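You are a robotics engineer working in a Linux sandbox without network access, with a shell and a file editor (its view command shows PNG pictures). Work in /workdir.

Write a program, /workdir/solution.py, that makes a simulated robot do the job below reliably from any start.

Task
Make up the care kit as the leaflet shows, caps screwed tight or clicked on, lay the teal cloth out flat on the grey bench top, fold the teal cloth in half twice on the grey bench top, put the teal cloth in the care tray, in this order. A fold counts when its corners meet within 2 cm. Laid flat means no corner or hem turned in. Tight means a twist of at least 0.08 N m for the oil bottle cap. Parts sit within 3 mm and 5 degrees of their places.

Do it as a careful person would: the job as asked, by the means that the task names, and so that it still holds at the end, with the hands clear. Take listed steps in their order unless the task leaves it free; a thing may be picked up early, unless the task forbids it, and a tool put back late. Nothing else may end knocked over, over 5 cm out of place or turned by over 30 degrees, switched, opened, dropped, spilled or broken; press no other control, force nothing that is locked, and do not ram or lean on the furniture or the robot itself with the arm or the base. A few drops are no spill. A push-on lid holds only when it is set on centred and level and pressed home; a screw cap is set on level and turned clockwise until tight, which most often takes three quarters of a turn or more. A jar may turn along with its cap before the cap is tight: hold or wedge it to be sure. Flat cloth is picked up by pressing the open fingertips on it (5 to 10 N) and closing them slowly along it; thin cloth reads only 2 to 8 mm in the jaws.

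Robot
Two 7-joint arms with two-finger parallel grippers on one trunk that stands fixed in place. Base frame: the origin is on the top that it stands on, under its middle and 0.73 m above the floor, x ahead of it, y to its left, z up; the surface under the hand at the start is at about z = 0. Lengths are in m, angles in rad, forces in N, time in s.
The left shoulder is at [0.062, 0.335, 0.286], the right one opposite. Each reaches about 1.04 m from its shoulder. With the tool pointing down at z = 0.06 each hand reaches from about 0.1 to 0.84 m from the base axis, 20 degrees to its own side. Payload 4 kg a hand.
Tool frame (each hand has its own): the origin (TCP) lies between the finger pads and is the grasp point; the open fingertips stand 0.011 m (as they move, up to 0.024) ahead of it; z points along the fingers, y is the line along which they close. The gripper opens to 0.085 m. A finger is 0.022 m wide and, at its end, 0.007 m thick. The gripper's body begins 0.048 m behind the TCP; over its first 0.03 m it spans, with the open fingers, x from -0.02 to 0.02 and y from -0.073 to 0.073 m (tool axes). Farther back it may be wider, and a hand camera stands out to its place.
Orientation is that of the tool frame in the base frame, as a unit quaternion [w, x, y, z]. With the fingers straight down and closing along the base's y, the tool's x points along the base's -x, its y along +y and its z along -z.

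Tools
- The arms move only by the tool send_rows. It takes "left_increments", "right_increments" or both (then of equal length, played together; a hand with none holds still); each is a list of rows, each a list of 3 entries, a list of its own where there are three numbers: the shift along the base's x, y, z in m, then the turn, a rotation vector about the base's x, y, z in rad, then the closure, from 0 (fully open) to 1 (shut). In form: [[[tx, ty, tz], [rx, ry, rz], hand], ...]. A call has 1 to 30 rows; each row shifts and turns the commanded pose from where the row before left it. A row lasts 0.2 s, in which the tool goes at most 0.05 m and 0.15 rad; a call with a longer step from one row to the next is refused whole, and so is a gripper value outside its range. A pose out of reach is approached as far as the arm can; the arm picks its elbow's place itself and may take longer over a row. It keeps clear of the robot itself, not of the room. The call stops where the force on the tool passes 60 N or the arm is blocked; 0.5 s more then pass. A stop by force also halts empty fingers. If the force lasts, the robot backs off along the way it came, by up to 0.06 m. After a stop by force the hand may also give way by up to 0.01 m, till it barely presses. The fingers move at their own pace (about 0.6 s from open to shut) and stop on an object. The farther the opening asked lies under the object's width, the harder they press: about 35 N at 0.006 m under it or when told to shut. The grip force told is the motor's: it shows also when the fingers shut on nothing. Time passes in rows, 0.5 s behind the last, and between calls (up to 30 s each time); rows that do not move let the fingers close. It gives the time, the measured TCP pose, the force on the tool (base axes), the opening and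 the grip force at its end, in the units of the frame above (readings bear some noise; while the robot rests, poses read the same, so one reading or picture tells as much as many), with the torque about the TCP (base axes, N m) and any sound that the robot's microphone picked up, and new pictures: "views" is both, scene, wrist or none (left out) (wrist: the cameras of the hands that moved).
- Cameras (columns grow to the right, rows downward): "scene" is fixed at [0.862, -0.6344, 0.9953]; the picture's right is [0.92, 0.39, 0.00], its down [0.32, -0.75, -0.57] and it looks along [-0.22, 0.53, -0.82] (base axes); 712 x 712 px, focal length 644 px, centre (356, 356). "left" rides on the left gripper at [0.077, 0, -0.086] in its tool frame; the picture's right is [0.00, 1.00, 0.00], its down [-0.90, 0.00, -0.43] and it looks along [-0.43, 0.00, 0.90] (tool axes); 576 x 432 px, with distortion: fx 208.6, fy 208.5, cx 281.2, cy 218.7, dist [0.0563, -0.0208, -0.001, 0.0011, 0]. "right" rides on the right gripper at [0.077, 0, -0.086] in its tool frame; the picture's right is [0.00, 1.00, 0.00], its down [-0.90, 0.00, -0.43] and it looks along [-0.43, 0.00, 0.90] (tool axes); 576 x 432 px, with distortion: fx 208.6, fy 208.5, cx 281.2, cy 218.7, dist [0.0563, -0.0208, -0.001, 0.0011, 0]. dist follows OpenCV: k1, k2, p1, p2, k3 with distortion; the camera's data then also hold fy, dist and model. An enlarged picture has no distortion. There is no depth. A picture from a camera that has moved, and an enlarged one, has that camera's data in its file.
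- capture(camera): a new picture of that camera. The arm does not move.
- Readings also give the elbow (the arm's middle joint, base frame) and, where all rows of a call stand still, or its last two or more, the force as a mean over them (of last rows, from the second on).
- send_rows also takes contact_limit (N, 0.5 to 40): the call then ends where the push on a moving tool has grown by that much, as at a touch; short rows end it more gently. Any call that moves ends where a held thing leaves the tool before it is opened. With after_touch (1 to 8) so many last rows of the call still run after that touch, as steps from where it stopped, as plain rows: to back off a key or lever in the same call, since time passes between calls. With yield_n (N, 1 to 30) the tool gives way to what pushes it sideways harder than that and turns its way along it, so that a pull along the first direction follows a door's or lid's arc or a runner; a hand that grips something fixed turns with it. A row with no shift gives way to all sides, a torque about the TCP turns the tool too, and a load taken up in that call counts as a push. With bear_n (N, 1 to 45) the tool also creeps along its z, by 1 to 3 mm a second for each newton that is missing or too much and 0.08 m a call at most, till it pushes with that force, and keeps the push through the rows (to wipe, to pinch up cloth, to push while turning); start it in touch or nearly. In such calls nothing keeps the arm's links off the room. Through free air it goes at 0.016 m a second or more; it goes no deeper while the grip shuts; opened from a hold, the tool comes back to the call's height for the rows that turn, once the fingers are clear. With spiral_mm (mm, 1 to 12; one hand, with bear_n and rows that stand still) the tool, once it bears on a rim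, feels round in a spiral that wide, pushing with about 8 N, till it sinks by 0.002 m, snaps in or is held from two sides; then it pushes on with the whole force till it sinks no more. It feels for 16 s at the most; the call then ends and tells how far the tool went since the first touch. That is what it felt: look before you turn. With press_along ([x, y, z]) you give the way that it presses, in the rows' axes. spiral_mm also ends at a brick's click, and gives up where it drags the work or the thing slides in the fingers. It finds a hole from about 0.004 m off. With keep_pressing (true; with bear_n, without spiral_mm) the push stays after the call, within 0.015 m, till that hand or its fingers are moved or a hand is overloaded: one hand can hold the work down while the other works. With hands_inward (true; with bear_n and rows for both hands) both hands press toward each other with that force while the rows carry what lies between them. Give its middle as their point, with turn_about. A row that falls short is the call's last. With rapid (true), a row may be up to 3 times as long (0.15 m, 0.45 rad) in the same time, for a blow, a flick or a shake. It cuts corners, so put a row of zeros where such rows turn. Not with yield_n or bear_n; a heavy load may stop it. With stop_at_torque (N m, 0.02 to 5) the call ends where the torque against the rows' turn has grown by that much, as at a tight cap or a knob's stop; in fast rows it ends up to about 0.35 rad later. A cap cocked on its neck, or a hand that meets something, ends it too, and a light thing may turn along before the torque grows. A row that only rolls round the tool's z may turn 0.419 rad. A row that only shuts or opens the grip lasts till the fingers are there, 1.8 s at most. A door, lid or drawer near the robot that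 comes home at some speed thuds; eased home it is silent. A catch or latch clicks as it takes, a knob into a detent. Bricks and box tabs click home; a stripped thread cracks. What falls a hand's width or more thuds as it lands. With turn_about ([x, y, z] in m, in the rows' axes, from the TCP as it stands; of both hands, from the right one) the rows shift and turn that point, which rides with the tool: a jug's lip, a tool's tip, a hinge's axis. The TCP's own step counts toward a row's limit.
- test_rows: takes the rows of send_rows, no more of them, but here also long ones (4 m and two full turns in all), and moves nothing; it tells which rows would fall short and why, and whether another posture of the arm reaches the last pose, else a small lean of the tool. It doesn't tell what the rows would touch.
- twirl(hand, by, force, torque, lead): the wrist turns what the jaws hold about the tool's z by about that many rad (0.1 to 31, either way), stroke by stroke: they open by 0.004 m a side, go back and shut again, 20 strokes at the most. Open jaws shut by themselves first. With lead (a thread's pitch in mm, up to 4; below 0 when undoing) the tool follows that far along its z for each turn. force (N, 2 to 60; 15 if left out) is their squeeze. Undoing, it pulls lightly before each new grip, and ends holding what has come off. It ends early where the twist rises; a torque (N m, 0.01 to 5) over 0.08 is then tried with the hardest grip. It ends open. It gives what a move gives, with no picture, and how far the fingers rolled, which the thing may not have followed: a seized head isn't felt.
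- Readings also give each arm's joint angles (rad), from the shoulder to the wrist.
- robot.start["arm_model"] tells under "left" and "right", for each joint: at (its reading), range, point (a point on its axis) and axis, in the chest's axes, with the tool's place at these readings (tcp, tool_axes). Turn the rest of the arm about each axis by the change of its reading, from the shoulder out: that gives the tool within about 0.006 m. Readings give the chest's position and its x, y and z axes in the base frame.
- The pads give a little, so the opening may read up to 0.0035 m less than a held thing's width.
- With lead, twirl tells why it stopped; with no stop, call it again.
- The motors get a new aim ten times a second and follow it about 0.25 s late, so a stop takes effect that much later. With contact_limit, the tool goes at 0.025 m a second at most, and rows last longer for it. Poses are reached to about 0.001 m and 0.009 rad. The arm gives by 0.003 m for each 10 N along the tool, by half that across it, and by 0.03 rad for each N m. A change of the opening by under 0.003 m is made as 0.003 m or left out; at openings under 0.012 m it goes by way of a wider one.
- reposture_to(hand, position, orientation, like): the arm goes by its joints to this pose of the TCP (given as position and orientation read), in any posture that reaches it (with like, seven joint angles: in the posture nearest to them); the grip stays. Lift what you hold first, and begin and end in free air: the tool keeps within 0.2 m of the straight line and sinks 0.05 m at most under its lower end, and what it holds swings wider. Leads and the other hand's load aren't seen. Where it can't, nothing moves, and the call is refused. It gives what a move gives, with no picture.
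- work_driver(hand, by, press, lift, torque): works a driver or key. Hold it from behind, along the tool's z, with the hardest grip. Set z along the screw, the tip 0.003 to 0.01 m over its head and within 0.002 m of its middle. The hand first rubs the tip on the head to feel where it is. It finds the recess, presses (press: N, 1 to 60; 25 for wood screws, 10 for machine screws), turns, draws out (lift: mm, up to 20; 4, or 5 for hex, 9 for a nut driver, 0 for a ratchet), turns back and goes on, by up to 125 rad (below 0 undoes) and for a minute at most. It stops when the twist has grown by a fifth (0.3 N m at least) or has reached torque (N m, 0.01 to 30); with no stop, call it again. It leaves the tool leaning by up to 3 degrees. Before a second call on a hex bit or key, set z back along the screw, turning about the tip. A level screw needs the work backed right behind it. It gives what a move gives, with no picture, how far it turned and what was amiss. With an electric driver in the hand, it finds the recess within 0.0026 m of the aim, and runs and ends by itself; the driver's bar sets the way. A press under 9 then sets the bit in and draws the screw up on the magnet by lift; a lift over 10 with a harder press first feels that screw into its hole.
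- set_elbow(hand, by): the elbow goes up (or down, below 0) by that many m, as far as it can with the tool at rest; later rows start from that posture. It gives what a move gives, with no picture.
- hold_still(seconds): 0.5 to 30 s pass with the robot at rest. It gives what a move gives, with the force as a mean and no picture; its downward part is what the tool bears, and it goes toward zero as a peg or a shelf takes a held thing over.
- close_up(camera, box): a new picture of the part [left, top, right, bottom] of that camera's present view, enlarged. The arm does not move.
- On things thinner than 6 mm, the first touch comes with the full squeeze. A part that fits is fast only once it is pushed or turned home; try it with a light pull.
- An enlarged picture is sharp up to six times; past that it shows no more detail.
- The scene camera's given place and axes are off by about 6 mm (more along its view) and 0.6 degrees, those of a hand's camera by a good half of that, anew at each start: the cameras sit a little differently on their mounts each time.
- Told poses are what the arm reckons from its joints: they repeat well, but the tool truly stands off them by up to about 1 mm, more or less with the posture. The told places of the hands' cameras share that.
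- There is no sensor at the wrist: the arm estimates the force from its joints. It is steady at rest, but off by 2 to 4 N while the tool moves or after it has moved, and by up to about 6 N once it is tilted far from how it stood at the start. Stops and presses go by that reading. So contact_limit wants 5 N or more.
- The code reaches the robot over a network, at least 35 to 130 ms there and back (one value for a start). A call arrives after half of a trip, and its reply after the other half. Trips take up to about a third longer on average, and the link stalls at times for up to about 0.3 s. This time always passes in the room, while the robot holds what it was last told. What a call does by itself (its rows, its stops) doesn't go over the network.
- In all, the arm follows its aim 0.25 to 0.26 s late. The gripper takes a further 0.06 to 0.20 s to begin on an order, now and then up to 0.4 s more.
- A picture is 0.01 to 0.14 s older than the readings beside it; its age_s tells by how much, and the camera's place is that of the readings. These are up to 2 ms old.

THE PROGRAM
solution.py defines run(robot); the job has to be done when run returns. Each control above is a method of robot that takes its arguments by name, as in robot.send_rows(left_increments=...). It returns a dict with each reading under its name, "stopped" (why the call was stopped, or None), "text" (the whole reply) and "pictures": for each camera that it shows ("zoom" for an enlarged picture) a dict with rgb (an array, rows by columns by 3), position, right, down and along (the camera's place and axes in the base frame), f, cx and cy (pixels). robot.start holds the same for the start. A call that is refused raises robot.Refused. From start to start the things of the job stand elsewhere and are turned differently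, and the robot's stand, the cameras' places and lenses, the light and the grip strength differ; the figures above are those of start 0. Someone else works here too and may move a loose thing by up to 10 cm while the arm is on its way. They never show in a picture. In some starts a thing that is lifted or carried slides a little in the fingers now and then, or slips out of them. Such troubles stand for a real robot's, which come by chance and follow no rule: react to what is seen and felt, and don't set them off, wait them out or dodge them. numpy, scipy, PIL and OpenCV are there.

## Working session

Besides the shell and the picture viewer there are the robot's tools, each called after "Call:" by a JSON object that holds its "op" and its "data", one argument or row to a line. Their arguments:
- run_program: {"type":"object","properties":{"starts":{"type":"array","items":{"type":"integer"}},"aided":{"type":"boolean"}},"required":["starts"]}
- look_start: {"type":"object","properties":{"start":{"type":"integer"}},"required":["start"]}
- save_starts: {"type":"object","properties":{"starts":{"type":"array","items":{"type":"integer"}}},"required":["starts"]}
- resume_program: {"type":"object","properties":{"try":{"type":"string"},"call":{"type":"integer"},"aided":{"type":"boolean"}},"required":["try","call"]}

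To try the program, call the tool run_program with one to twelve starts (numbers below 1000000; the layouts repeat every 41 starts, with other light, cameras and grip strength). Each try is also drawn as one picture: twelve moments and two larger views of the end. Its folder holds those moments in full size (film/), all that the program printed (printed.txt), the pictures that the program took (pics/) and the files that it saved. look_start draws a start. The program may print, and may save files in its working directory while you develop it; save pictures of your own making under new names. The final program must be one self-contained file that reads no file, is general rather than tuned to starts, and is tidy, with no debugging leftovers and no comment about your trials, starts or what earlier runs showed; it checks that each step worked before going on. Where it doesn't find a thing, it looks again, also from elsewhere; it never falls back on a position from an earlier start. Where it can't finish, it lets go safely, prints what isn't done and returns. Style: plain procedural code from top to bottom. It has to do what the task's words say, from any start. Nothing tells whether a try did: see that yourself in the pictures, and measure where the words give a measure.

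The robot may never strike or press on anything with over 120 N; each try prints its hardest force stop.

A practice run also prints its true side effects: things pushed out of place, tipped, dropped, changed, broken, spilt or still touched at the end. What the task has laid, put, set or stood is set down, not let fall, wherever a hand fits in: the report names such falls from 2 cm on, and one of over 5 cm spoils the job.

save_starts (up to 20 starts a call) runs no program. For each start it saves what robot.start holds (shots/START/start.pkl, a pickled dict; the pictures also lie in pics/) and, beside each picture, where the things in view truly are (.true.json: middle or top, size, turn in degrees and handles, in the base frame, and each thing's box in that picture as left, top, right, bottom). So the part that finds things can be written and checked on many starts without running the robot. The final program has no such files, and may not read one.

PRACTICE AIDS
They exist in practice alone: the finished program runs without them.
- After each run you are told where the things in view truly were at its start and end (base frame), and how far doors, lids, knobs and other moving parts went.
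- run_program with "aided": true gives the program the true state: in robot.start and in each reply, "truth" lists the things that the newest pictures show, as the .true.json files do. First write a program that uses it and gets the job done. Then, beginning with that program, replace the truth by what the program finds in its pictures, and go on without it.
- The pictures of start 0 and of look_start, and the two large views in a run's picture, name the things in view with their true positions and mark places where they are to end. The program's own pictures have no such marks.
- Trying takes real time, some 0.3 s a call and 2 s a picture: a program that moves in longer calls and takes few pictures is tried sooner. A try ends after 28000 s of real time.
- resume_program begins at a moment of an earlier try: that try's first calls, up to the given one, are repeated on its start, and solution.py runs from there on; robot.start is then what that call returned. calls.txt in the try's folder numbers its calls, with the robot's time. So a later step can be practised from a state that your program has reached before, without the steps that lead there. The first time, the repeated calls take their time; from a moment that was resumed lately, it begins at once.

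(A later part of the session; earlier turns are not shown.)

Call:
{"op": "run_program", "data": {
  "starts": [0,2,4,6,7,9,11,14,15,12,17,25],
  "aided": true
}}

```text
start 0: the program ran to its end; ended at 270 s after 119 calls; force stops 0; side effects: none; picture: runs/022_start0/film.png
truly, at the start (base frame, m): care tray middle [0.551, 0.288, 0.015], turned 82.0 degrees; beeswax tin middle [0.685, 0.477, 0.028], turned -174.0 degrees; wood soap bottle middle [0.551, 0.453, 0.054], turned 161.0 degrees; worktop oil bottle middle [0.49, 0.464, 0.061], turned 92.0 degrees; oil bottle cap middle [0.442, 0.526, 0.015], turned -42.0 degrees; soap bottle cap middle [0.55, 0.516, 0.018], turned 160.0 degrees; beeswax tin lid middle [0.62, 0.582, 0.012], turned 62.0 degrees; teal cloth middle [0.516, -0.014, 0.019], its own corners [[0.54, -0.124, 0.001], [0.534, -0.014, 0.001], [0.412, 0.083, 0.011], [0.575, -0.045, 0.001]], 24% lying open; grey bench top top [0.34, 0.113, 0.0], turned 90.0 degrees; care tray top [0.586, 0.284, 0.006], turned 82.0 degrees; worktop care leaflet middle [0.26, 0.112, 0.133], turned 90.0 degrees; care goods board middle [0.573, 0.503, 0.004], turned 92.0 degrees; beige shorts middle [0.217, 0.555, 0.037], its own corners (two of the hem, then the upper outer ends) [[0.226, 0.606, 0.005], [0.107, 0.599, 0.005], [0.094, 0.49, 0.009], [0.244, 0.465, 0.007]], the middle of its top edge [0.139, 0.536, 0.005], 19% lying open; laser bracket middle [0.76, 0.723, 0.311], slid to -0.0 (shut 0.0, open 0.16); clothes tub middle [0.205, 0.561, 0.03], turned -180.0 degrees
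truly, at the end (base frame, m): care tray middle [0.551, 0.288, 0.015], turned 82.0 degrees; beeswax tin middle [0.685, 0.477, 0.028], turned -174.0 degrees; wood soap bottle middle [0.551, 0.453, 0.054], turned 161.0 degrees; worktop oil bottle middle [0.49, 0.464, 0.061], turned 92.0 degrees; oil bottle cap middle [0.442, 0.526, 0.015], turned -42.0 degrees; soap bottle cap middle [0.55, 0.516, 0.018], turned 160.0 degrees; beeswax tin lid middle [0.62, 0.582, 0.012], turned 62.0 degrees; teal cloth middle [0.625, -0.052, 0.006], its own corners [[0.656, -0.239, 0.006], [0.491, -0.036, 0.001], [0.613, 0.112, 0.021], [0.601, -0.059, 0.001]], 42% lying open; grey bench top top [0.34, 0.113, 0.0], turned 90.0 degrees; care tray top [0.586, 0.284, 0.006], turned 82.0 degrees; worktop care leaflet middle [0.26, 0.112, 0.133], turned 90.0 degrees
truly, parts that move: laser bracket slides from 0 (shut) to 160 (open) mm: -0 at the start, -0 to -0 on the way, -0 at the end; laser pole crank turns from 0 (shut) to 2880 (open) degrees: -0 at the start, -0 to -0 on the way, -0 at the end
FAILED the cloth would not lie flat

start 2: the program ran to its end; ended at 284 s after 127 calls; force stops 0; side effects: none; picture: runs/022_start2/film.png
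truly, at the start (base frame, m): care tray middle [0.533, 0.308, 0.015], turned 91.0 degrees; beeswax tin middle [0.644, 0.468, 0.028], turned 90.0 degrees; wood soap bottle middle [0.56, 0.464, 0.054], turned 90.0 degrees; worktop oil bottle middle [0.492, 0.455, 0.061], turned 135.0 degrees; oil bottle cap middle [0.495, 0.531, 0.017], turned 126.0 degrees; soap bottle cap middle [0.502, 0.611, 0.01], turned 169.0 degrees; beeswax tin lid middle [0.623, 0.58, 0.012], turned 44.0 degrees; teal cloth middle [0.571, 0.004, 0.021], its own corners [[0.606, -0.1, 0.001], [0.588, -0.012, 0.002], [0.482, 0.105, 0.001], [0.61, -0.014, 0.035]], 19% lying open; grey bench top top [0.34, 0.112, 0.0], turned 90.0 degrees; care tray top [0.568, 0.308, 0.006], turned 91.0 degrees; worktop care leaflet middle [0.26, 0.112, 0.133], turned 90.0 degrees; care goods board middle [0.56, 0.5, 0.004], turned 90.0 degrees; beige shorts middle [0.217, 0.555, 0.037], its own corners (two of the hem, then the upper outer ends) [[0.227, 0.606, 0.005], [0.107, 0.599, 0.005], [0.095, 0.49, 0.009], [0.244, 0.465, 0.007]], the middle of its top edge [0.14, 0.536, 0.005], 19% lying open; laser bracket middle [0.76, 0.723, 0.311], slid to -0.0 (shut 0.0, open 0.16); clothes tub middle [0.205, 0.561, 0.03], turned 180.0 degrees
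truly, at the end (base frame, m): care tray middle [0.533, 0.308, 0.015], turned 91.0 degrees; beeswax tin middle [0.644, 0.468, 0.028], turned 90.0 degrees; wood soap bottle middle [0.56, 0.464, 0.054], turned 90.0 degrees; worktop oil bottle middle [0.492, 0.455, 0.061], turned 135.0 degrees; oil bottle cap middle [0.495, 0.531, 0.017], turned 126.0 degrees; soap bottle cap middle [0.502, 0.611, 0.01], turned 169.0 degrees; beeswax tin lid middle [0.623, 0.58, 0.012], turned 44.0 degrees; teal cloth middle [0.669, -0.049, 0.012], its own corners [[0.569, -0.061, 0.005], [0.67, -0.176, 0.001], [0.571, 0.011, 0.006], [0.714, 0.114, 0.005]], 41% lying open; grey bench top top [0.34, 0.112, 0.0], turned 90.0 degrees; care tray top [0.568, 0.308, 0.006], turned 91.0 degrees; worktop care leaflet middle [0.257, 0.113, 0.133], turned 90.0 degrees
truly, parts that move: laser bracket slides from 0 (shut) to 160 (open) mm: -0 at the start, -0 to -0 on the way, -0 at the end; laser pole crank turns from 0 (shut) to 2880 (open) degrees: -0 at the start, -0 to -0 on the way, -0 at the end
FAILED the cloth would not lie flat

start 4: the program ran to its end; ended at 296 s after 133 calls; force stops 0; side effects: none; picture: runs/022_start4/film.png
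truly, at the start (base frame, m): care tray middle [0.547, 0.289, 0.015], turned 79.0 degrees; beeswax tin middle [0.676, 0.497, 0.028], turned 47.0 degrees; wood soap bottle middle [0.524, 0.48, 0.054], turned 148.0 degrees; worktop oil bottle middle [0.399, 0.486, 0.055], turned 165.0 degrees; oil bottle cap middle [0.444, 0.542, 0.017], turned 168.0 degrees; soap bottle cap middle [0.565, 0.589, 0.01], turned -107.0 degrees; beeswax tin lid middle [0.635, 0.621, 0.007], turned -82.0 degrees; teal cloth middle [0.454, 0.006, 0.018], its own corners [[0.498, -0.106, 0.006], [0.486, -0.003, 0.001], [0.355, 0.081, 0.009], [0.433, -0.05, 0.038]], 25% lying open; grey bench top top [0.34, 0.112, 0.0], turned 90.0 degrees; care tray top [0.581, 0.283, 0.006], turned 79.0 degrees; worktop care leaflet middle [0.26, 0.112, 0.133], turned 90.0 degrees; care goods board middle [0.556, 0.498, 0.004], turned 90.0 degrees; beige shorts middle [0.217, 0.555, 0.037], its own corners (two of the hem, then the upper outer ends) [[0.226, 0.606, 0.005], [0.106, 0.599, 0.005], [0.093, 0.49, 0.009], [0.243, 0.465, 0.007]], the middle of its top edge [0.139, 0.537, 0.005], 19% lying open; clothes tub middle [0.205, 0.56, 0.03], turned 180.0 degrees; laser bracket middle [0.76, 0.723, 0.311], slid to -0.0 (shut 0.0, open 0.16)
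truly, at the end (base frame, m): care tray middle [0.547, 0.289, 0.015], turned 79.0 degrees; beeswax tin middle [0.676, 0.497, 0.028], turned 47.0 degrees; wood soap bottle middle [0.524, 0.48, 0.054], turned 148.0 degrees; worktop oil bottle middle [0.399, 0.486, 0.055], turned 165.0 degrees; oil bottle cap middle [0.444, 0.542, 0.017], turned 168.0 degrees; soap bottle cap middle [0.565, 0.589, 0.01], turned -107.0 degrees; beeswax tin lid middle [0.635, 0.621, 0.007], turned -82.0 degrees; teal cloth middle [0.569, 0.286, 0.015], its own corners [[0.524, 0.349, 0.007], [0.532, 0.355, 0.032], [0.509, 0.353, 0.009], [0.506, 0.357, 0.007]], 23% lying open; grey bench top top [0.34, 0.112, 0.0], turned 90.0 degrees; care tray top [0.581, 0.283, 0.006], turned 79.0 degrees; care goods board middle [0.556, 0.498, 0.004], turned 90.0 degrees; worktop care leaflet middle [0.26, 0.112, 0.133], turned 90.0 degrees
truly, parts that move: laser bracket slides from 0 (shut) to 160 (open) mm: -0 at the start, -0 to -0 on the way, -0 at the end; laser pole crank turns from 0 (shut) to 2880 (open) degrees: -0 at the start, -0 to -0 on the way, -0 at the end; spares carton right bottom flap turns from 90 (shut) to 0 (open) degrees: -0 at the start, -0 to -0 on the way, -0 at the end; spares carton back bottom flap turns from 90 (shut) to 0 (open) degrees: 0 at the start, 0 to 0 on the way, 0 at the end; spares carton front bottom flap turns from 90 (shut) to 0 (open) degrees: 0 at the start, 0 to 0 on the way, 0 at the end; spares carton left bottom flap turns from 90 (shut) to 0 (open) degrees: 0 at the start, 0 to 0 on the way, 0 at the end; spares carton left wall turns from 90 (shut) to 0 (open) degrees: 2 at the start, 2 to 2 on the way, 2 at the end

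start 6: the program ran to its end; ended at 271 s after 119 calls; force stops 0; side effects: none; picture: runs/022_start6/film.png
truly, at the start (base frame, m): care tray middle [0.565, 0.266, 0.015], turned 81.0 degrees; beeswax tin middle [0.698, 0.479, 0.026], turned 78.0 degrees; wood soap bottle middle [0.566, 0.442, 0.054], turned -159.0 degrees; worktop oil bottle middle [0.401, 0.467, 0.054], turned -12.0 degrees; oil bottle cap middle [0.466, 0.534, 0.017], turned 45.0 degrees; soap bottle cap middle [0.526, 0.544, 0.018], turned -31.0 degrees; beeswax tin lid middle [0.633, 0.587, 0.011], turned 16.0 degrees; teal cloth middle [0.567, 0.026, 0.016], its own corners [[0.6, -0.09, 0.003], [0.59, 0.004, 0.001], [0.478, 0.131, 0.001], [0.566, -0.004, 0.04]], 21% lying open; grey bench top top [0.34, 0.113, 0.0], turned 90.0 degrees; care tray top [0.6, 0.26, 0.006], turned 81.0 degrees; worktop care leaflet middle [0.26, 0.112, 0.133], turned 90.0 degrees; care goods board middle [0.56, 0.5, 0.004], turned 90.0 degrees; beige shorts middle [0.216, 0.555, 0.037], its own corners (two of the hem, then the upper outer ends) [[0.226, 0.606, 0.005], [0.106, 0.599, 0.005], [0.093, 0.49, 0.009], [0.243, 0.465, 0.007]], the middle of its top edge [0.138, 0.537, 0.005], 19% lying open; clothes tub middle [0.204, 0.561, 0.03], turned 180.0 degrees; laser bracket middle [0.76, 0.723, 0.311], slid to -0.0 (shut 0.0, open 0.16)
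truly, at the end (base frame, m): care tray middle [0.565, 0.266, 0.015], turned 81.0 degrees; beeswax tin middle [0.698, 0.479, 0.026], turned 78.0 degrees; wood soap bottle middle [0.566, 0.442, 0.054], turned -159.0 degrees; worktop oil bottle middle [0.401, 0.467, 0.054], turned -12.0 degrees; oil bottle cap middle [0.466, 0.534, 0.017], turned 45.0 degrees; soap bottle cap middle [0.526, 0.544, 0.018], turned -31.0 degrees; beeswax tin lid middle [0.633, 0.587, 0.011], turned 16.0 degrees; teal cloth middle [0.501, -0.241, 0.012], its own corners [[0.469, -0.167, 0.001], [0.463, -0.166, 0.009], [0.47, -0.151, 0.011], [0.437, -0.174, 0.003]], 18% lying open; grey bench top top [0.34, 0.113, 0.0], turned 90.0 degrees; care tray top [0.6, 0.26, 0.006], turned 81.0 degrees; worktop care leaflet middle [0.26, 0.112, 0.133], turned 90.0 degrees
truly, parts that move: laser bracket slides from 0 (shut) to 160 (open) mm: -0 at the start, -0 to -0 on the way, -0 at the end; laser pole crank turns from 0 (shut) to 2880 (open) degrees: -0 at the start, -0 to -0 on the way, -0 at the end

start 7: the program ran to its end; ended at 289 s after 125 calls; force stops 0; side effects: none; picture: runs/022_start7/film.png
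truly, at the start (base frame, m): care tray middle [0.522, 0.293, 0.015], turned 90.0 degrees; beeswax tin middle [0.696, 0.457, 0.026], turned -31.0 degrees; wood soap bottle middle [0.56, 0.464, 0.054], turned 90.0 degrees; worktop oil bottle middle [0.476, 0.464, 0.061], turned 90.0 degrees; oil bottle cap middle [0.476, 0.538, 0.017], turned 90.0 degrees; soap bottle cap middle [0.536, 0.602, 0.01], turned 90.0 degrees; beeswax tin lid middle [0.624, 0.617, 0.007], turned 33.0 degrees; teal cloth middle [0.499, 0.015, 0.018], its own corners [[0.541, -0.095, 0.001], [0.521, 0.005, 0.002], [0.387, 0.109, 0.001], [0.567, 0.026, 0.01]], 23% lying open; grey bench top top [0.34, 0.113, 0.0], turned 90.0 degrees; care tray top [0.557, 0.293, 0.006], turned 90.0 degrees; worktop care leaflet middle [0.26, 0.112, 0.133], turned 90.0 degrees; care goods board middle [0.56, 0.5, 0.004], turned 90.0 degrees; laser bracket middle [0.76, 0.723, 0.311], slid to -0.0 (shut 0.0, open 0.16); beige shorts middle [0.217, 0.555, 0.037], its own corners (two of the hem, then the upper outer ends) [[0.226, 0.606, 0.005], [0.107, 0.599, 0.005], [0.094, 0.49, 0.009], [0.244, 0.465, 0.007]], the middle of its top edge [0.139, 0.536, 0.005], 19% lying open; clothes tub middle [0.205, 0.561, 0.03], turned -180.0 degrees; blue quick clamp release tab middle [0.507, 0.941, 0.163], slid to -0.0 (shut 0.0, open 0.004)
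truly, at the end (base frame, m): care tray middle [0.522, 0.293, 0.015], turned 90.0 degrees; beeswax tin middle [0.696, 0.457, 0.026], turned -31.0 degrees; wood soap bottle middle [0.56, 0.464, 0.054], turned 90.0 degrees; worktop oil bottle middle [0.476, 0.464, 0.061], turned 90.0 degrees; oil bottle cap middle [0.476, 0.538, 0.017], turned 90.0 degrees; soap bottle cap middle [0.536, 0.602, 0.01], turned 90.0 degrees; beeswax tin lid middle [0.624, 0.617, 0.007], turned 33.0 degrees; teal cloth middle [0.436, 0.009, 0.007], its own corners [[0.385, -0.166, 0.001], [0.398, 0.018, 0.001], [0.481, 0.172, 0.011], [0.513, 0.039, 0.001]], 35% lying open; grey bench top top [0.34, 0.113, 0.0], turned 90.0 degrees; care tray top [0.557, 0.293, 0.006], turned 90.0 degrees; worktop care leaflet middle [0.26, 0.112, 0.133], turned 90.0 degrees
truly, parts that move: laser bracket slides from 0 (shut) to 160 (open) mm: -0 at the start, -0 to -0 on the way, -0 at the end; blue quick clamp release tab slides from 0 (shut) to 4 (open) mm: -0 at the start, -0 to -0 on the way, -0 at the end; laser pole crank turns from 0 (shut) to 2880 (open) degrees: -0 at the start, -0 to -0 on the way, -0 at the end
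FAILED the cloth would not lie flat

start 9: the program ran to its end; ended at 266 s after 125 calls; force stops 0; side effects: none; picture: runs/022_start9/film.png
truly, at the start (base frame, m): care tray middle [0.555, 0.289, 0.015], turned 91.0 degrees; beeswax tin middle [0.591, 0.459, 0.028], turned 144.0 degrees; wood soap bottle middle [0.654, 0.535, 0.054], turned -179.0 degrees; worktop oil bottle middle [0.4, 0.446, 0.055], turned 111.0 degrees; oil bottle cap middle [0.515, 0.481, 0.017], turned -146.0 degrees; soap bottle cap middle [0.56, 0.538, 0.018], turned 90.0 degrees; beeswax tin lid middle [0.575, 0.616, 0.007], turned -131.0 degrees; teal cloth middle [0.511, 0.011, 0.019], its own corners [[0.533, -0.102, 0.001], [0.51, 0.001, 0.001], [0.423, 0.113, 0.001], [0.561, -0.009, 0.024]], 21% lying open; grey bench top top [0.34, 0.113, 0.0], turned 90.0 degrees; care tray top [0.59, 0.29, 0.006], turned 91.0 degrees; worktop care leaflet middle [0.26, 0.112, 0.133], turned 90.0 degrees; beige shorts middle [0.217, 0.555, 0.037], its own corners (two of the hem, then the upper outer ends) [[0.226, 0.606, 0.005], [0.106, 0.599, 0.005], [0.093, 0.49, 0.009], [0.243, 0.465, 0.007]], the middle of its top edge [0.138, 0.537, 0.005], 19% lying open; care goods board middle [0.56, 0.5, 0.004], turned 90.0 degrees; clothes tub middle [0.204, 0.561, 0.03], turned 180.0 degrees; laser bracket middle [0.76, 0.723, 0.311], slid to -0.0 (shut 0.0, open 0.16)
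truly, at the end (base frame, m): care tray middle [0.555, 0.289, 0.015], turned 91.0 degrees; beeswax tin middle [0.591, 0.459, 0.028], turned 144.0 degrees; wood soap bottle middle [0.654, 0.535, 0.054], turned -179.0 degrees; worktop oil bottle middle [0.4, 0.446, 0.055], turned 111.0 degrees; oil bottle cap middle [0.515, 0.481, 0.017], turned -146.0 degrees; soap bottle cap middle [0.56, 0.538, 0.018], turned 90.0 degrees; beeswax tin lid middle [0.575, 0.616, 0.007], turned -131.0 degrees; teal cloth middle [0.543, -0.033, 0.002], its own corners [[0.683, -0.183, 0.001], [0.392, -0.159, 0.001], [0.404, 0.104, 0.001], [0.634, 0.066, 0.002]], 92% lying open; grey bench top top [0.34, 0.113, 0.0], turned 90.0 degrees; care tray top [0.59, 0.29, 0.006], turned 91.0 degrees; worktop care leaflet middle [0.26, 0.112, 0.133], turned 90.0 degrees
truly, parts that move: laser bracket slides from 0 (shut) to 160 (open) mm: -0 at the start, -0 to -0 on the way, -0 at the end; laser pole crank turns from 0 (shut) to 2880 (open) degrees: -0 at the start, -0 to -0 on the way, -0 at the end
FAILED the cloth would not lie flat

start 11: the program ran to its end; ended at 292 s after 122 calls; force stops 0; side effects: none; picture: runs/022_start11/film.png
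truly, at the start (base frame, m): care tray middle [0.52, 0.302, 0.015], turned 89.0 degrees; beeswax tin middle [0.644, 0.468, 0.028], turned 90.0 degrees; wood soap bottle middle [0.527, 0.443, 0.054], turned 24.0 degrees; worktop oil bottle middle [0.466, 0.451, 0.061], turned -93.0 degrees; oil bottle cap middle [0.454, 0.559, 0.017], turned 8.0 degrees; soap bottle cap middle [0.549, 0.511, 0.018], turned 104.0 degrees; beeswax tin lid middle [0.527, 0.619, 0.007], turned -61.0 degrees; teal cloth middle [0.523, -0.009, 0.018], its own corners [[0.571, -0.115, 0.001], [0.532, -0.025, 0.003], [0.434, 0.071, 0.001], [0.485, -0.03, 0.001]], 22% lying open; grey bench top top [0.34, 0.112, 0.0], turned 90.0 degrees; care tray top [0.555, 0.301, 0.006], turned 89.0 degrees; worktop care leaflet middle [0.26, 0.112, 0.133], turned 90.0 degrees; care goods board middle [0.56, 0.5, 0.004], turned 90.0 degrees; beige shorts middle [0.217, 0.555, 0.037], its own corners (two of the hem, then the upper outer ends) [[0.227, 0.606, 0.005], [0.107, 0.599, 0.005], [0.095, 0.49, 0.009], [0.244, 0.465, 0.007]], the middle of its top edge [0.14, 0.536, 0.005], 19% lying open; laser bracket middle [0.76, 0.723, 0.311], slid to -0.0 (shut 0.0, open 0.16); clothes tub middle [0.205, 0.561, 0.03], turned 180.0 degrees; blue quick clamp middle [0.495, 0.934, 0.163], turned 90.0 degrees
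truly, at the end (base frame, m): care tray middle [0.52, 0.302, 0.015], turned 89.0 degrees; beeswax tin middle [0.644, 0.468, 0.028], turned 90.0 degrees; wood soap bottle middle [0.527, 0.443, 0.054], turned 24.0 degrees; worktop oil bottle middle [0.466, 0.451, 0.061], turned -93.0 degrees; oil bottle cap middle [0.454, 0.559, 0.017], turned 8.0 degrees; soap bottle cap middle [0.549, 0.511, 0.018], turned 104.0 degrees; beeswax tin lid middle [0.527, 0.619, 0.007], turned -61.0 degrees; teal cloth middle [0.494, -0.171, 0.009], its own corners [[0.516, -0.338, 0.023], [0.521, -0.153, 0.001], [0.531, -0.006, 0.018], [0.499, -0.159, 0.001]], 38% lying open; grey bench top top [0.34, 0.112, 0.0], turned 90.0 degrees; care tray top [0.555, 0.301, 0.006], turned 89.0 degrees; worktop care leaflet middle [0.26, 0.112, 0.133], turned 90.0 degrees
truly, parts that move: laser bracket slides from 0 (shut) to 160 (open) mm: -0 at the start, -0 to -0 on the way, -0 at the end; blue quick clamp release tab slides from 0 (shut) to 4 (open) mm: -0 at the start, -0 to -0 on the way, -0 at the end; laser pole crank turns from 0 (shut) to 2880 (open) degrees: -0 at the start, -0 to -0 on the way, -0 at the end; spares carton front bottom flap turns from 90 (shut) to 0 (open) degrees: 0 at the start, 0 to 0 on the way, 0 at the end
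FAILED the cloth would not lie flat

start 14: the program ran to its end; ended at 284 s after 127 calls; force stops 0; side effects: none; picture: runs/022_start14/film.png
truly, at the start (base frame, m): care tray middle [0.543, 0.292, 0.015], turned 92.0 degrees; beeswax tin middle [0.683, 0.454, 0.028], turned -80.0 degrees; wood soap bottle middle [0.56, 0.464, 0.054], turned 90.0 degrees; worktop oil bottle middle [0.476, 0.464, 0.061], turned 90.0 degrees; oil bottle cap middle [0.483, 0.576, 0.013], turned 5.0 degrees; soap bottle cap middle [0.612, 0.542, 0.018], turned -115.0 degrees; beeswax tin lid middle [0.62, 0.62, 0.007], turned -136.0 degrees; teal cloth middle [0.583, 0.059, 0.02], its own corners [[0.635, -0.045, 0.002], [0.607, 0.063, 0.004], [0.471, 0.118, 0.001], [0.634, 0.059, 0.049]], 19% lying open; grey bench top top [0.34, 0.113, 0.0], turned 90.0 degrees; care tray top [0.578, 0.293, 0.006], turned 92.0 degrees; worktop care leaflet middle [0.26, 0.112, 0.133], turned 90.0 degrees; care goods board middle [0.56, 0.5, 0.004], turned 90.0 degrees; beige shorts middle [0.217, 0.555, 0.037], its own corners (two of the hem, then the upper outer ends) [[0.226, 0.606, 0.005], [0.107, 0.599, 0.005], [0.094, 0.49, 0.009], [0.244, 0.465, 0.007]], the middle of its top edge [0.139, 0.536, 0.005], 19% lying open; clothes tub middle [0.205, 0.561, 0.03], turned -180.0 degrees; laser bracket middle [0.76, 0.723, 0.311], slid to -0.0 (shut 0.0, open 0.16)
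truly, at the end (base frame, m): care tray middle [0.543, 0.292, 0.015], turned 92.0 degrees; beeswax tin middle [0.683, 0.454, 0.028], turned -80.0 degrees; wood soap bottle middle [0.56, 0.464, 0.054], turned 90.0 degrees; worktop oil bottle middle [0.476, 0.464, 0.061], turned 90.0 degrees; oil bottle cap middle [0.483, 0.576, 0.013], turned 5.0 degrees; soap bottle cap middle [0.612, 0.542, 0.018], turned -115.0 degrees; beeswax tin lid middle [0.62, 0.62, 0.007], turned -136.0 degrees; teal cloth middle [0.545, -0.217, 0.01], its own corners [[0.536, -0.326, 0.016], [0.568, -0.318, 0.001], [0.547, -0.107, 0.001], [0.516, -0.085, 0.006]], 35% lying open; grey bench top top [0.34, 0.113, 0.0], turned 90.0 degrees; care tray top [0.578, 0.293, 0.006], turned 92.0 degrees; worktop care leaflet middle [0.26, 0.112, 0.133], turned 90.0 degrees
truly, parts that move: laser bracket slides from 0 (shut) to 160 (open) mm: -0 at the start, -0 to -0 on the way, -0 at the end; laser pole crank turns from 0 (shut) to 2880 (open) degrees: -0 at the start, -0 to -0 on the way, -0 at the end
FAILED the cloth would not lie flat

start 15: the program ran to its end; ended at 211 s after 120 calls; force stops 0; side effects: none; picture: runs/022_start15/film.png
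truly, at the start (base frame, m): care tray middle [0.549, 0.291, 0.015], turned 88.0 degrees; beeswax tin middle [0.691, 0.471, 0.027], turned 170.0 degrees; wood soap bottle middle [0.58, 0.463, 0.054], turned -163.0 degrees; worktop oil bottle middle [0.445, 0.472, 0.061], turned 38.0 degrees; oil bottle cap middle [0.427, 0.575, 0.013], turned -41.0 degrees; soap bottle cap middle [0.515, 0.52, 0.018], turned 13.0 degrees; beeswax tin lid middle [0.53, 0.595, 0.011], turned -76.0 degrees; teal cloth middle [0.508, 0.019, 0.016], its own corners [[0.546, -0.096, 0.004], [0.536, 0.005, 0.001], [0.411, 0.081, 0.001], [0.477, -0.018, 0.017]], 22% lying open; grey bench top top [0.34, 0.112, 0.0], turned 90.0 degrees; care tray top [0.584, 0.289, 0.006], turned 88.0 degrees; worktop care leaflet middle [0.26, 0.112, 0.133], turned 90.0 degrees; care goods board middle [0.559, 0.509, 0.004], turned 92.0 degrees; beige shorts middle [0.217, 0.555, 0.037], its own corners (two of the hem, then the upper outer ends) [[0.227, 0.606, 0.005], [0.107, 0.599, 0.005], [0.095, 0.49, 0.009], [0.244, 0.465, 0.007]], the middle of its top edge [0.14, 0.536, 0.005], 19% lying open; clothes tub middle [0.205, 0.561, 0.03], turned 180.0 degrees; laser bracket middle [0.76, 0.723, 0.311], slid to -0.0 (shut 0.0, open 0.16)
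truly, at the end (base frame, m): care tray middle [0.549, 0.291, 0.015], turned 88.0 degrees; beeswax tin middle [0.691, 0.471, 0.027], turned 170.0 degrees; wood soap bottle middle [0.58, 0.463, 0.054], turned -163.0 degrees; worktop oil bottle middle [0.445, 0.472, 0.061], turned 38.0 degrees; oil bottle cap middle [0.427, 0.575, 0.013], turned -41.0 degrees; soap bottle cap middle [0.515, 0.52, 0.018], turned 13.0 degrees; beeswax tin lid middle [0.53, 0.595, 0.011], turned -76.0 degrees; teal cloth middle [0.535, -0.161, 0.014], its own corners [[0.599, -0.197, 0.001], [0.484, -0.175, 0.003], [0.537, -0.167, 0.001], [0.675, -0.142, 0.006]], 28% lying open; grey bench top top [0.34, 0.112, 0.0], turned 90.0 degrees; care tray top [0.584, 0.289, 0.006], turned 88.0 degrees; worktop care leaflet middle [0.26, 0.112, 0.133], turned 90.0 degrees
truly, parts that move: laser bracket slides from 0 (shut) to 160 (open) mm: -0 at the start, -0 to -0 on the way, -0 at the end; laser pole crank turns from 0 (shut) to 2880 (open) degrees: -0 at the start, -0 to -0 on the way, -0 at the end
FAILED the cloth would not lie flat

start 12: the program ran to its end; ended at 279 s after 126 calls; force stops 0; side effects: none; picture: runs/022_start12/film.png
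truly, at the start (base frame, m): care tray middle [0.516, 0.238, 0.015], turned -85.0 degrees; beeswax tin middle [0.689, 0.518, 0.026], turned 75.0 degrees; wood soap bottle middle [0.526, 0.443, 0.054], turned 168.0 degrees; worktop oil bottle middle [0.62, 0.442, 0.061], turned 21.0 degrees; oil bottle cap middle [0.456, 0.483, 0.017], turned 159.0 degrees; soap bottle cap middle [0.6, 0.614, 0.01], turned -81.0 degrees; beeswax tin lid middle [0.537, 0.541, 0.015], turned -49.0 degrees; teal cloth middle [0.502, -0.002, 0.02], its own corners [[0.537, -0.11, 0.001], [0.511, -0.012, 0.002], [0.402, 0.063, 0.001], [0.544, -0.01, 0.04]], 19% lying open; grey bench top top [0.34, 0.113, 0.0], turned 90.0 degrees; care tray top [0.481, 0.235, 0.006], turned -85.0 degrees; worktop care leaflet middle [0.26, 0.112, 0.133], turned 90.0 degrees; care goods board middle [0.552, 0.497, 0.004], turned 88.0 degrees; beige shorts middle [0.217, 0.555, 0.037], its own corners (two of the hem, then the upper outer ends) [[0.226, 0.606, 0.005], [0.107, 0.599, 0.005], [0.094, 0.49, 0.009], [0.244, 0.465, 0.007]], the middle of its top edge [0.139, 0.536, 0.005], 19% lying open; clothes tub middle [0.205, 0.561, 0.03], turned -180.0 degrees; laser bracket middle [0.76, 0.723, 0.311], slid to -0.0 (shut 0.0, open 0.16)
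truly, at the end (base frame, m): care tray middle [0.516, 0.238, 0.015], turned -85.0 degrees; beeswax tin middle [0.689, 0.518, 0.026], turned 75.0 degrees; wood soap bottle middle [0.526, 0.443, 0.054], turned 168.0 degrees; worktop oil bottle middle [0.62, 0.442, 0.061], turned 21.0 degrees; oil bottle cap middle [0.456, 0.483, 0.017], turned 159.0 degrees; soap bottle cap middle [0.6, 0.614, 0.01], turned -81.0 degrees; beeswax tin lid middle [0.537, 0.541, 0.015], turned -49.0 degrees; teal cloth middle [0.441, -0.072, 0.005], its own corners [[0.492, -0.186, 0.001], [0.429, -0.199, 0.032], [0.452, 0.032, 0.014], [0.563, 0.001, 0.001]], 50% lying open; grey bench top top [0.34, 0.113, 0.0], turned 90.0 degrees; care tray top [0.481, 0.235, 0.006], turned -85.0 degrees; worktop care leaflet middle [0.26, 0.112, 0.133], turned 90.0 degrees
truly, parts that move: laser bracket slides from 0 (shut) to 160 (open) mm: -0 at the start, -0 to -0 on the way, -0 at the end; laser pole crank turns from 0 (shut) to 2880 (open) degrees: -0 at the start, -0 to -0 on the way, -0 at the end
FAILED the cloth would not lie flat

start 17: the program ran to its end; ended at 387 s after 170 calls; force stops 0; side effects: none; picture: runs/022_start17/film.png
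truly, at the start (base frame, m): care tray middle [0.514, 0.292, 0.015], turned 91.0 degrees; beeswax tin middle [0.632, 0.471, 0.028], turned 91.0 degrees; wood soap bottle middle [0.669, 0.555, 0.054], turned 100.0 degrees; worktop oil bottle middle [0.454, 0.481, 0.061], turned -176.0 degrees; oil bottle cap middle [0.443, 0.54, 0.017], turned -4.0 degrees; soap bottle cap middle [0.533, 0.616, 0.01], turned -107.0 degrees; beeswax tin lid middle [0.602, 0.539, 0.015], turned 91.0 degrees; teal cloth middle [0.544, 0.003, 0.021], its own corners [[0.566, -0.107, 0.007], [0.53, 0.008, 0.001], [0.449, 0.102, 0.001], [0.596, -0.013, 0.018]], 21% lying open; grey bench top top [0.34, 0.113, 0.0], turned 90.0 degrees; care tray top [0.549, 0.292, 0.006], turned 91.0 degrees; worktop care leaflet middle [0.26, 0.112, 0.133], turned 90.0 degrees; care goods board middle [0.548, 0.502, 0.004], turned 91.0 degrees; beige shorts middle [0.217, 0.555, 0.037], its own corners (two of the hem, then the upper outer ends) [[0.226, 0.606, 0.005], [0.107, 0.599, 0.005], [0.094, 0.49, 0.009], [0.244, 0.465, 0.007]], the middle of its top edge [0.139, 0.536, 0.005], 19% lying open; laser bracket middle [0.76, 0.723, 0.311], slid to -0.0 (shut 0.0, open 0.16); clothes tub middle [0.205, 0.561, 0.03], turned -180.0 degrees; blue quick clamp release tab middle [0.507, 0.941, 0.163], slid to -0.0 (shut 0.0, open 0.004)
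truly, at the end (base frame, m): care tray middle [0.514, 0.292, 0.015], turned 91.0 degrees; beeswax tin middle [0.632, 0.471, 0.028], turned 91.0 degrees; wood soap bottle middle [0.669, 0.555, 0.054], turned 100.0 degrees; worktop oil bottle middle [0.454, 0.481, 0.061], turned -176.0 degrees; oil bottle cap middle [0.443, 0.54, 0.017], turned -4.0 degrees; soap bottle cap middle [0.533, 0.616, 0.01], turned -107.0 degrees; beeswax tin lid middle [0.602, 0.539, 0.015], turned 91.0 degrees; teal cloth middle [0.529, 0.292, 0.016], its own corners [[0.462, 0.353, 0.021], [0.473, 0.348, 0.013], [0.46, 0.356, 0.007], [0.473, 0.354, 0.024]], 19% lying open; grey bench top top [0.34, 0.113, 0.0], turned 90.0 degrees; care tray top [0.549, 0.292, 0.006], turned 91.0 degrees; care goods board middle [0.548, 0.502, 0.004], turned 91.0 degrees; worktop care leaflet middle [0.259, 0.112, 0.133], turned 90.0 degrees
truly, parts that move: laser bracket slides from 0 (shut) to 160 (open) mm: -0 at the start, -0 to -0 on the way, -0 at the end; blue quick clamp release tab slides from 0 (shut) to 4 (open) mm: -0 at the start, -0 to -0 on the way, -0 at the end; laser pole crank turns from 0 (shut) to 2880 (open) degrees: -0 at the start, -0 to -0 on the way, -0 at the end

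start 25: the program ran to its end; ended at 315 s after 138 calls; force stops 0; side effects: none; picture: runs/022_start25/film.png
truly, at the start (base frame, m): care tray middle [0.554, 0.339, 0.015], turned 91.0 degrees; beeswax tin middle [0.644, 0.518, 0.028], turned 90.0 degrees; wood soap bottle middle [0.56, 0.514, 0.054], turned 90.0 degrees; worktop oil bottle middle [0.476, 0.514, 0.061], turned 90.0 degrees; oil bottle cap middle [0.44, 0.577, 0.017], turned 58.0 degrees; soap bottle cap middle [0.615, 0.67, 0.01], turned 98.0 degrees; beeswax tin lid middle [0.527, 0.603, 0.015], turned 2.0 degrees; teal cloth middle [0.567, 0.066, 0.017], its own corners [[0.602, -0.055, 0.002], [0.595, 0.049, 0.001], [0.47, 0.14, 0.001], [0.519, 0.035, 0.001]], 23% lying open; grey bench top top [0.34, 0.163, 0.0], turned 90.0 degrees; care tray top [0.589, 0.339, 0.006], turned 91.0 degrees; care goods board middle [0.56, 0.55, 0.004], turned 90.0 degrees; worktop care leaflet middle [0.26, 0.162, 0.133], turned 90.0 degrees; beige shorts middle [0.217, 0.605, 0.037], its own corners (two of the hem, then the upper outer ends) [[0.226, 0.656, 0.005], [0.107, 0.649, 0.005], [0.094, 0.54, 0.009], [0.244, 0.515, 0.007]], the middle of its top edge [0.139, 0.586, 0.005], 19% lying open; laser bracket middle [0.76, 0.773, 0.311], slid to -0.0 (shut 0.0, open 0.16); clothes tub middle [0.205, 0.611, 0.03], turned -180.0 degrees; blue quick clamp release tab middle [0.507, 0.991, 0.163], slid to -0.0 (shut 0.0, open 0.004)
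truly, at the end (base frame, m): care tray middle [0.554, 0.339, 0.015], turned 91.0 degrees; beeswax tin middle [0.644, 0.518, 0.028], turned 90.0 degrees; wood soap bottle middle [0.56, 0.514, 0.054], turned 90.0 degrees; worktop oil bottle middle [0.476, 0.514, 0.061], turned 90.0 degrees; oil bottle cap middle [0.44, 0.577, 0.017], turned 58.0 degrees; soap bottle cap middle [0.615, 0.67, 0.01], turned 98.0 degrees; beeswax tin lid middle [0.527, 0.603, 0.015], turned 2.0 degrees; teal cloth middle [0.55, 0.001, 0.005], its own corners [[0.695, 0.036, 0.001], [0.433, 0.074, 0.009], [0.427, 0.073, 0.014], [0.688, 0.039, 0.004]], 44% lying open; grey bench top top [0.34, 0.163, 0.0], turned 90.0 degrees; care tray top [0.589, 0.339, 0.006], turned 91.0 degrees; worktop care leaflet middle [0.26, 0.162, 0.133], turned 90.0 degrees
truly, parts that move: laser bracket slides from 0 (shut) to 160 (open) mm: -0 at the start, -0 to -0 on the way, -0 at the end; blue quick clamp release tab slides from 0 (shut) to 4 (open) mm: -0 at the start, -0 to -0 on the way, -0 at the end
```

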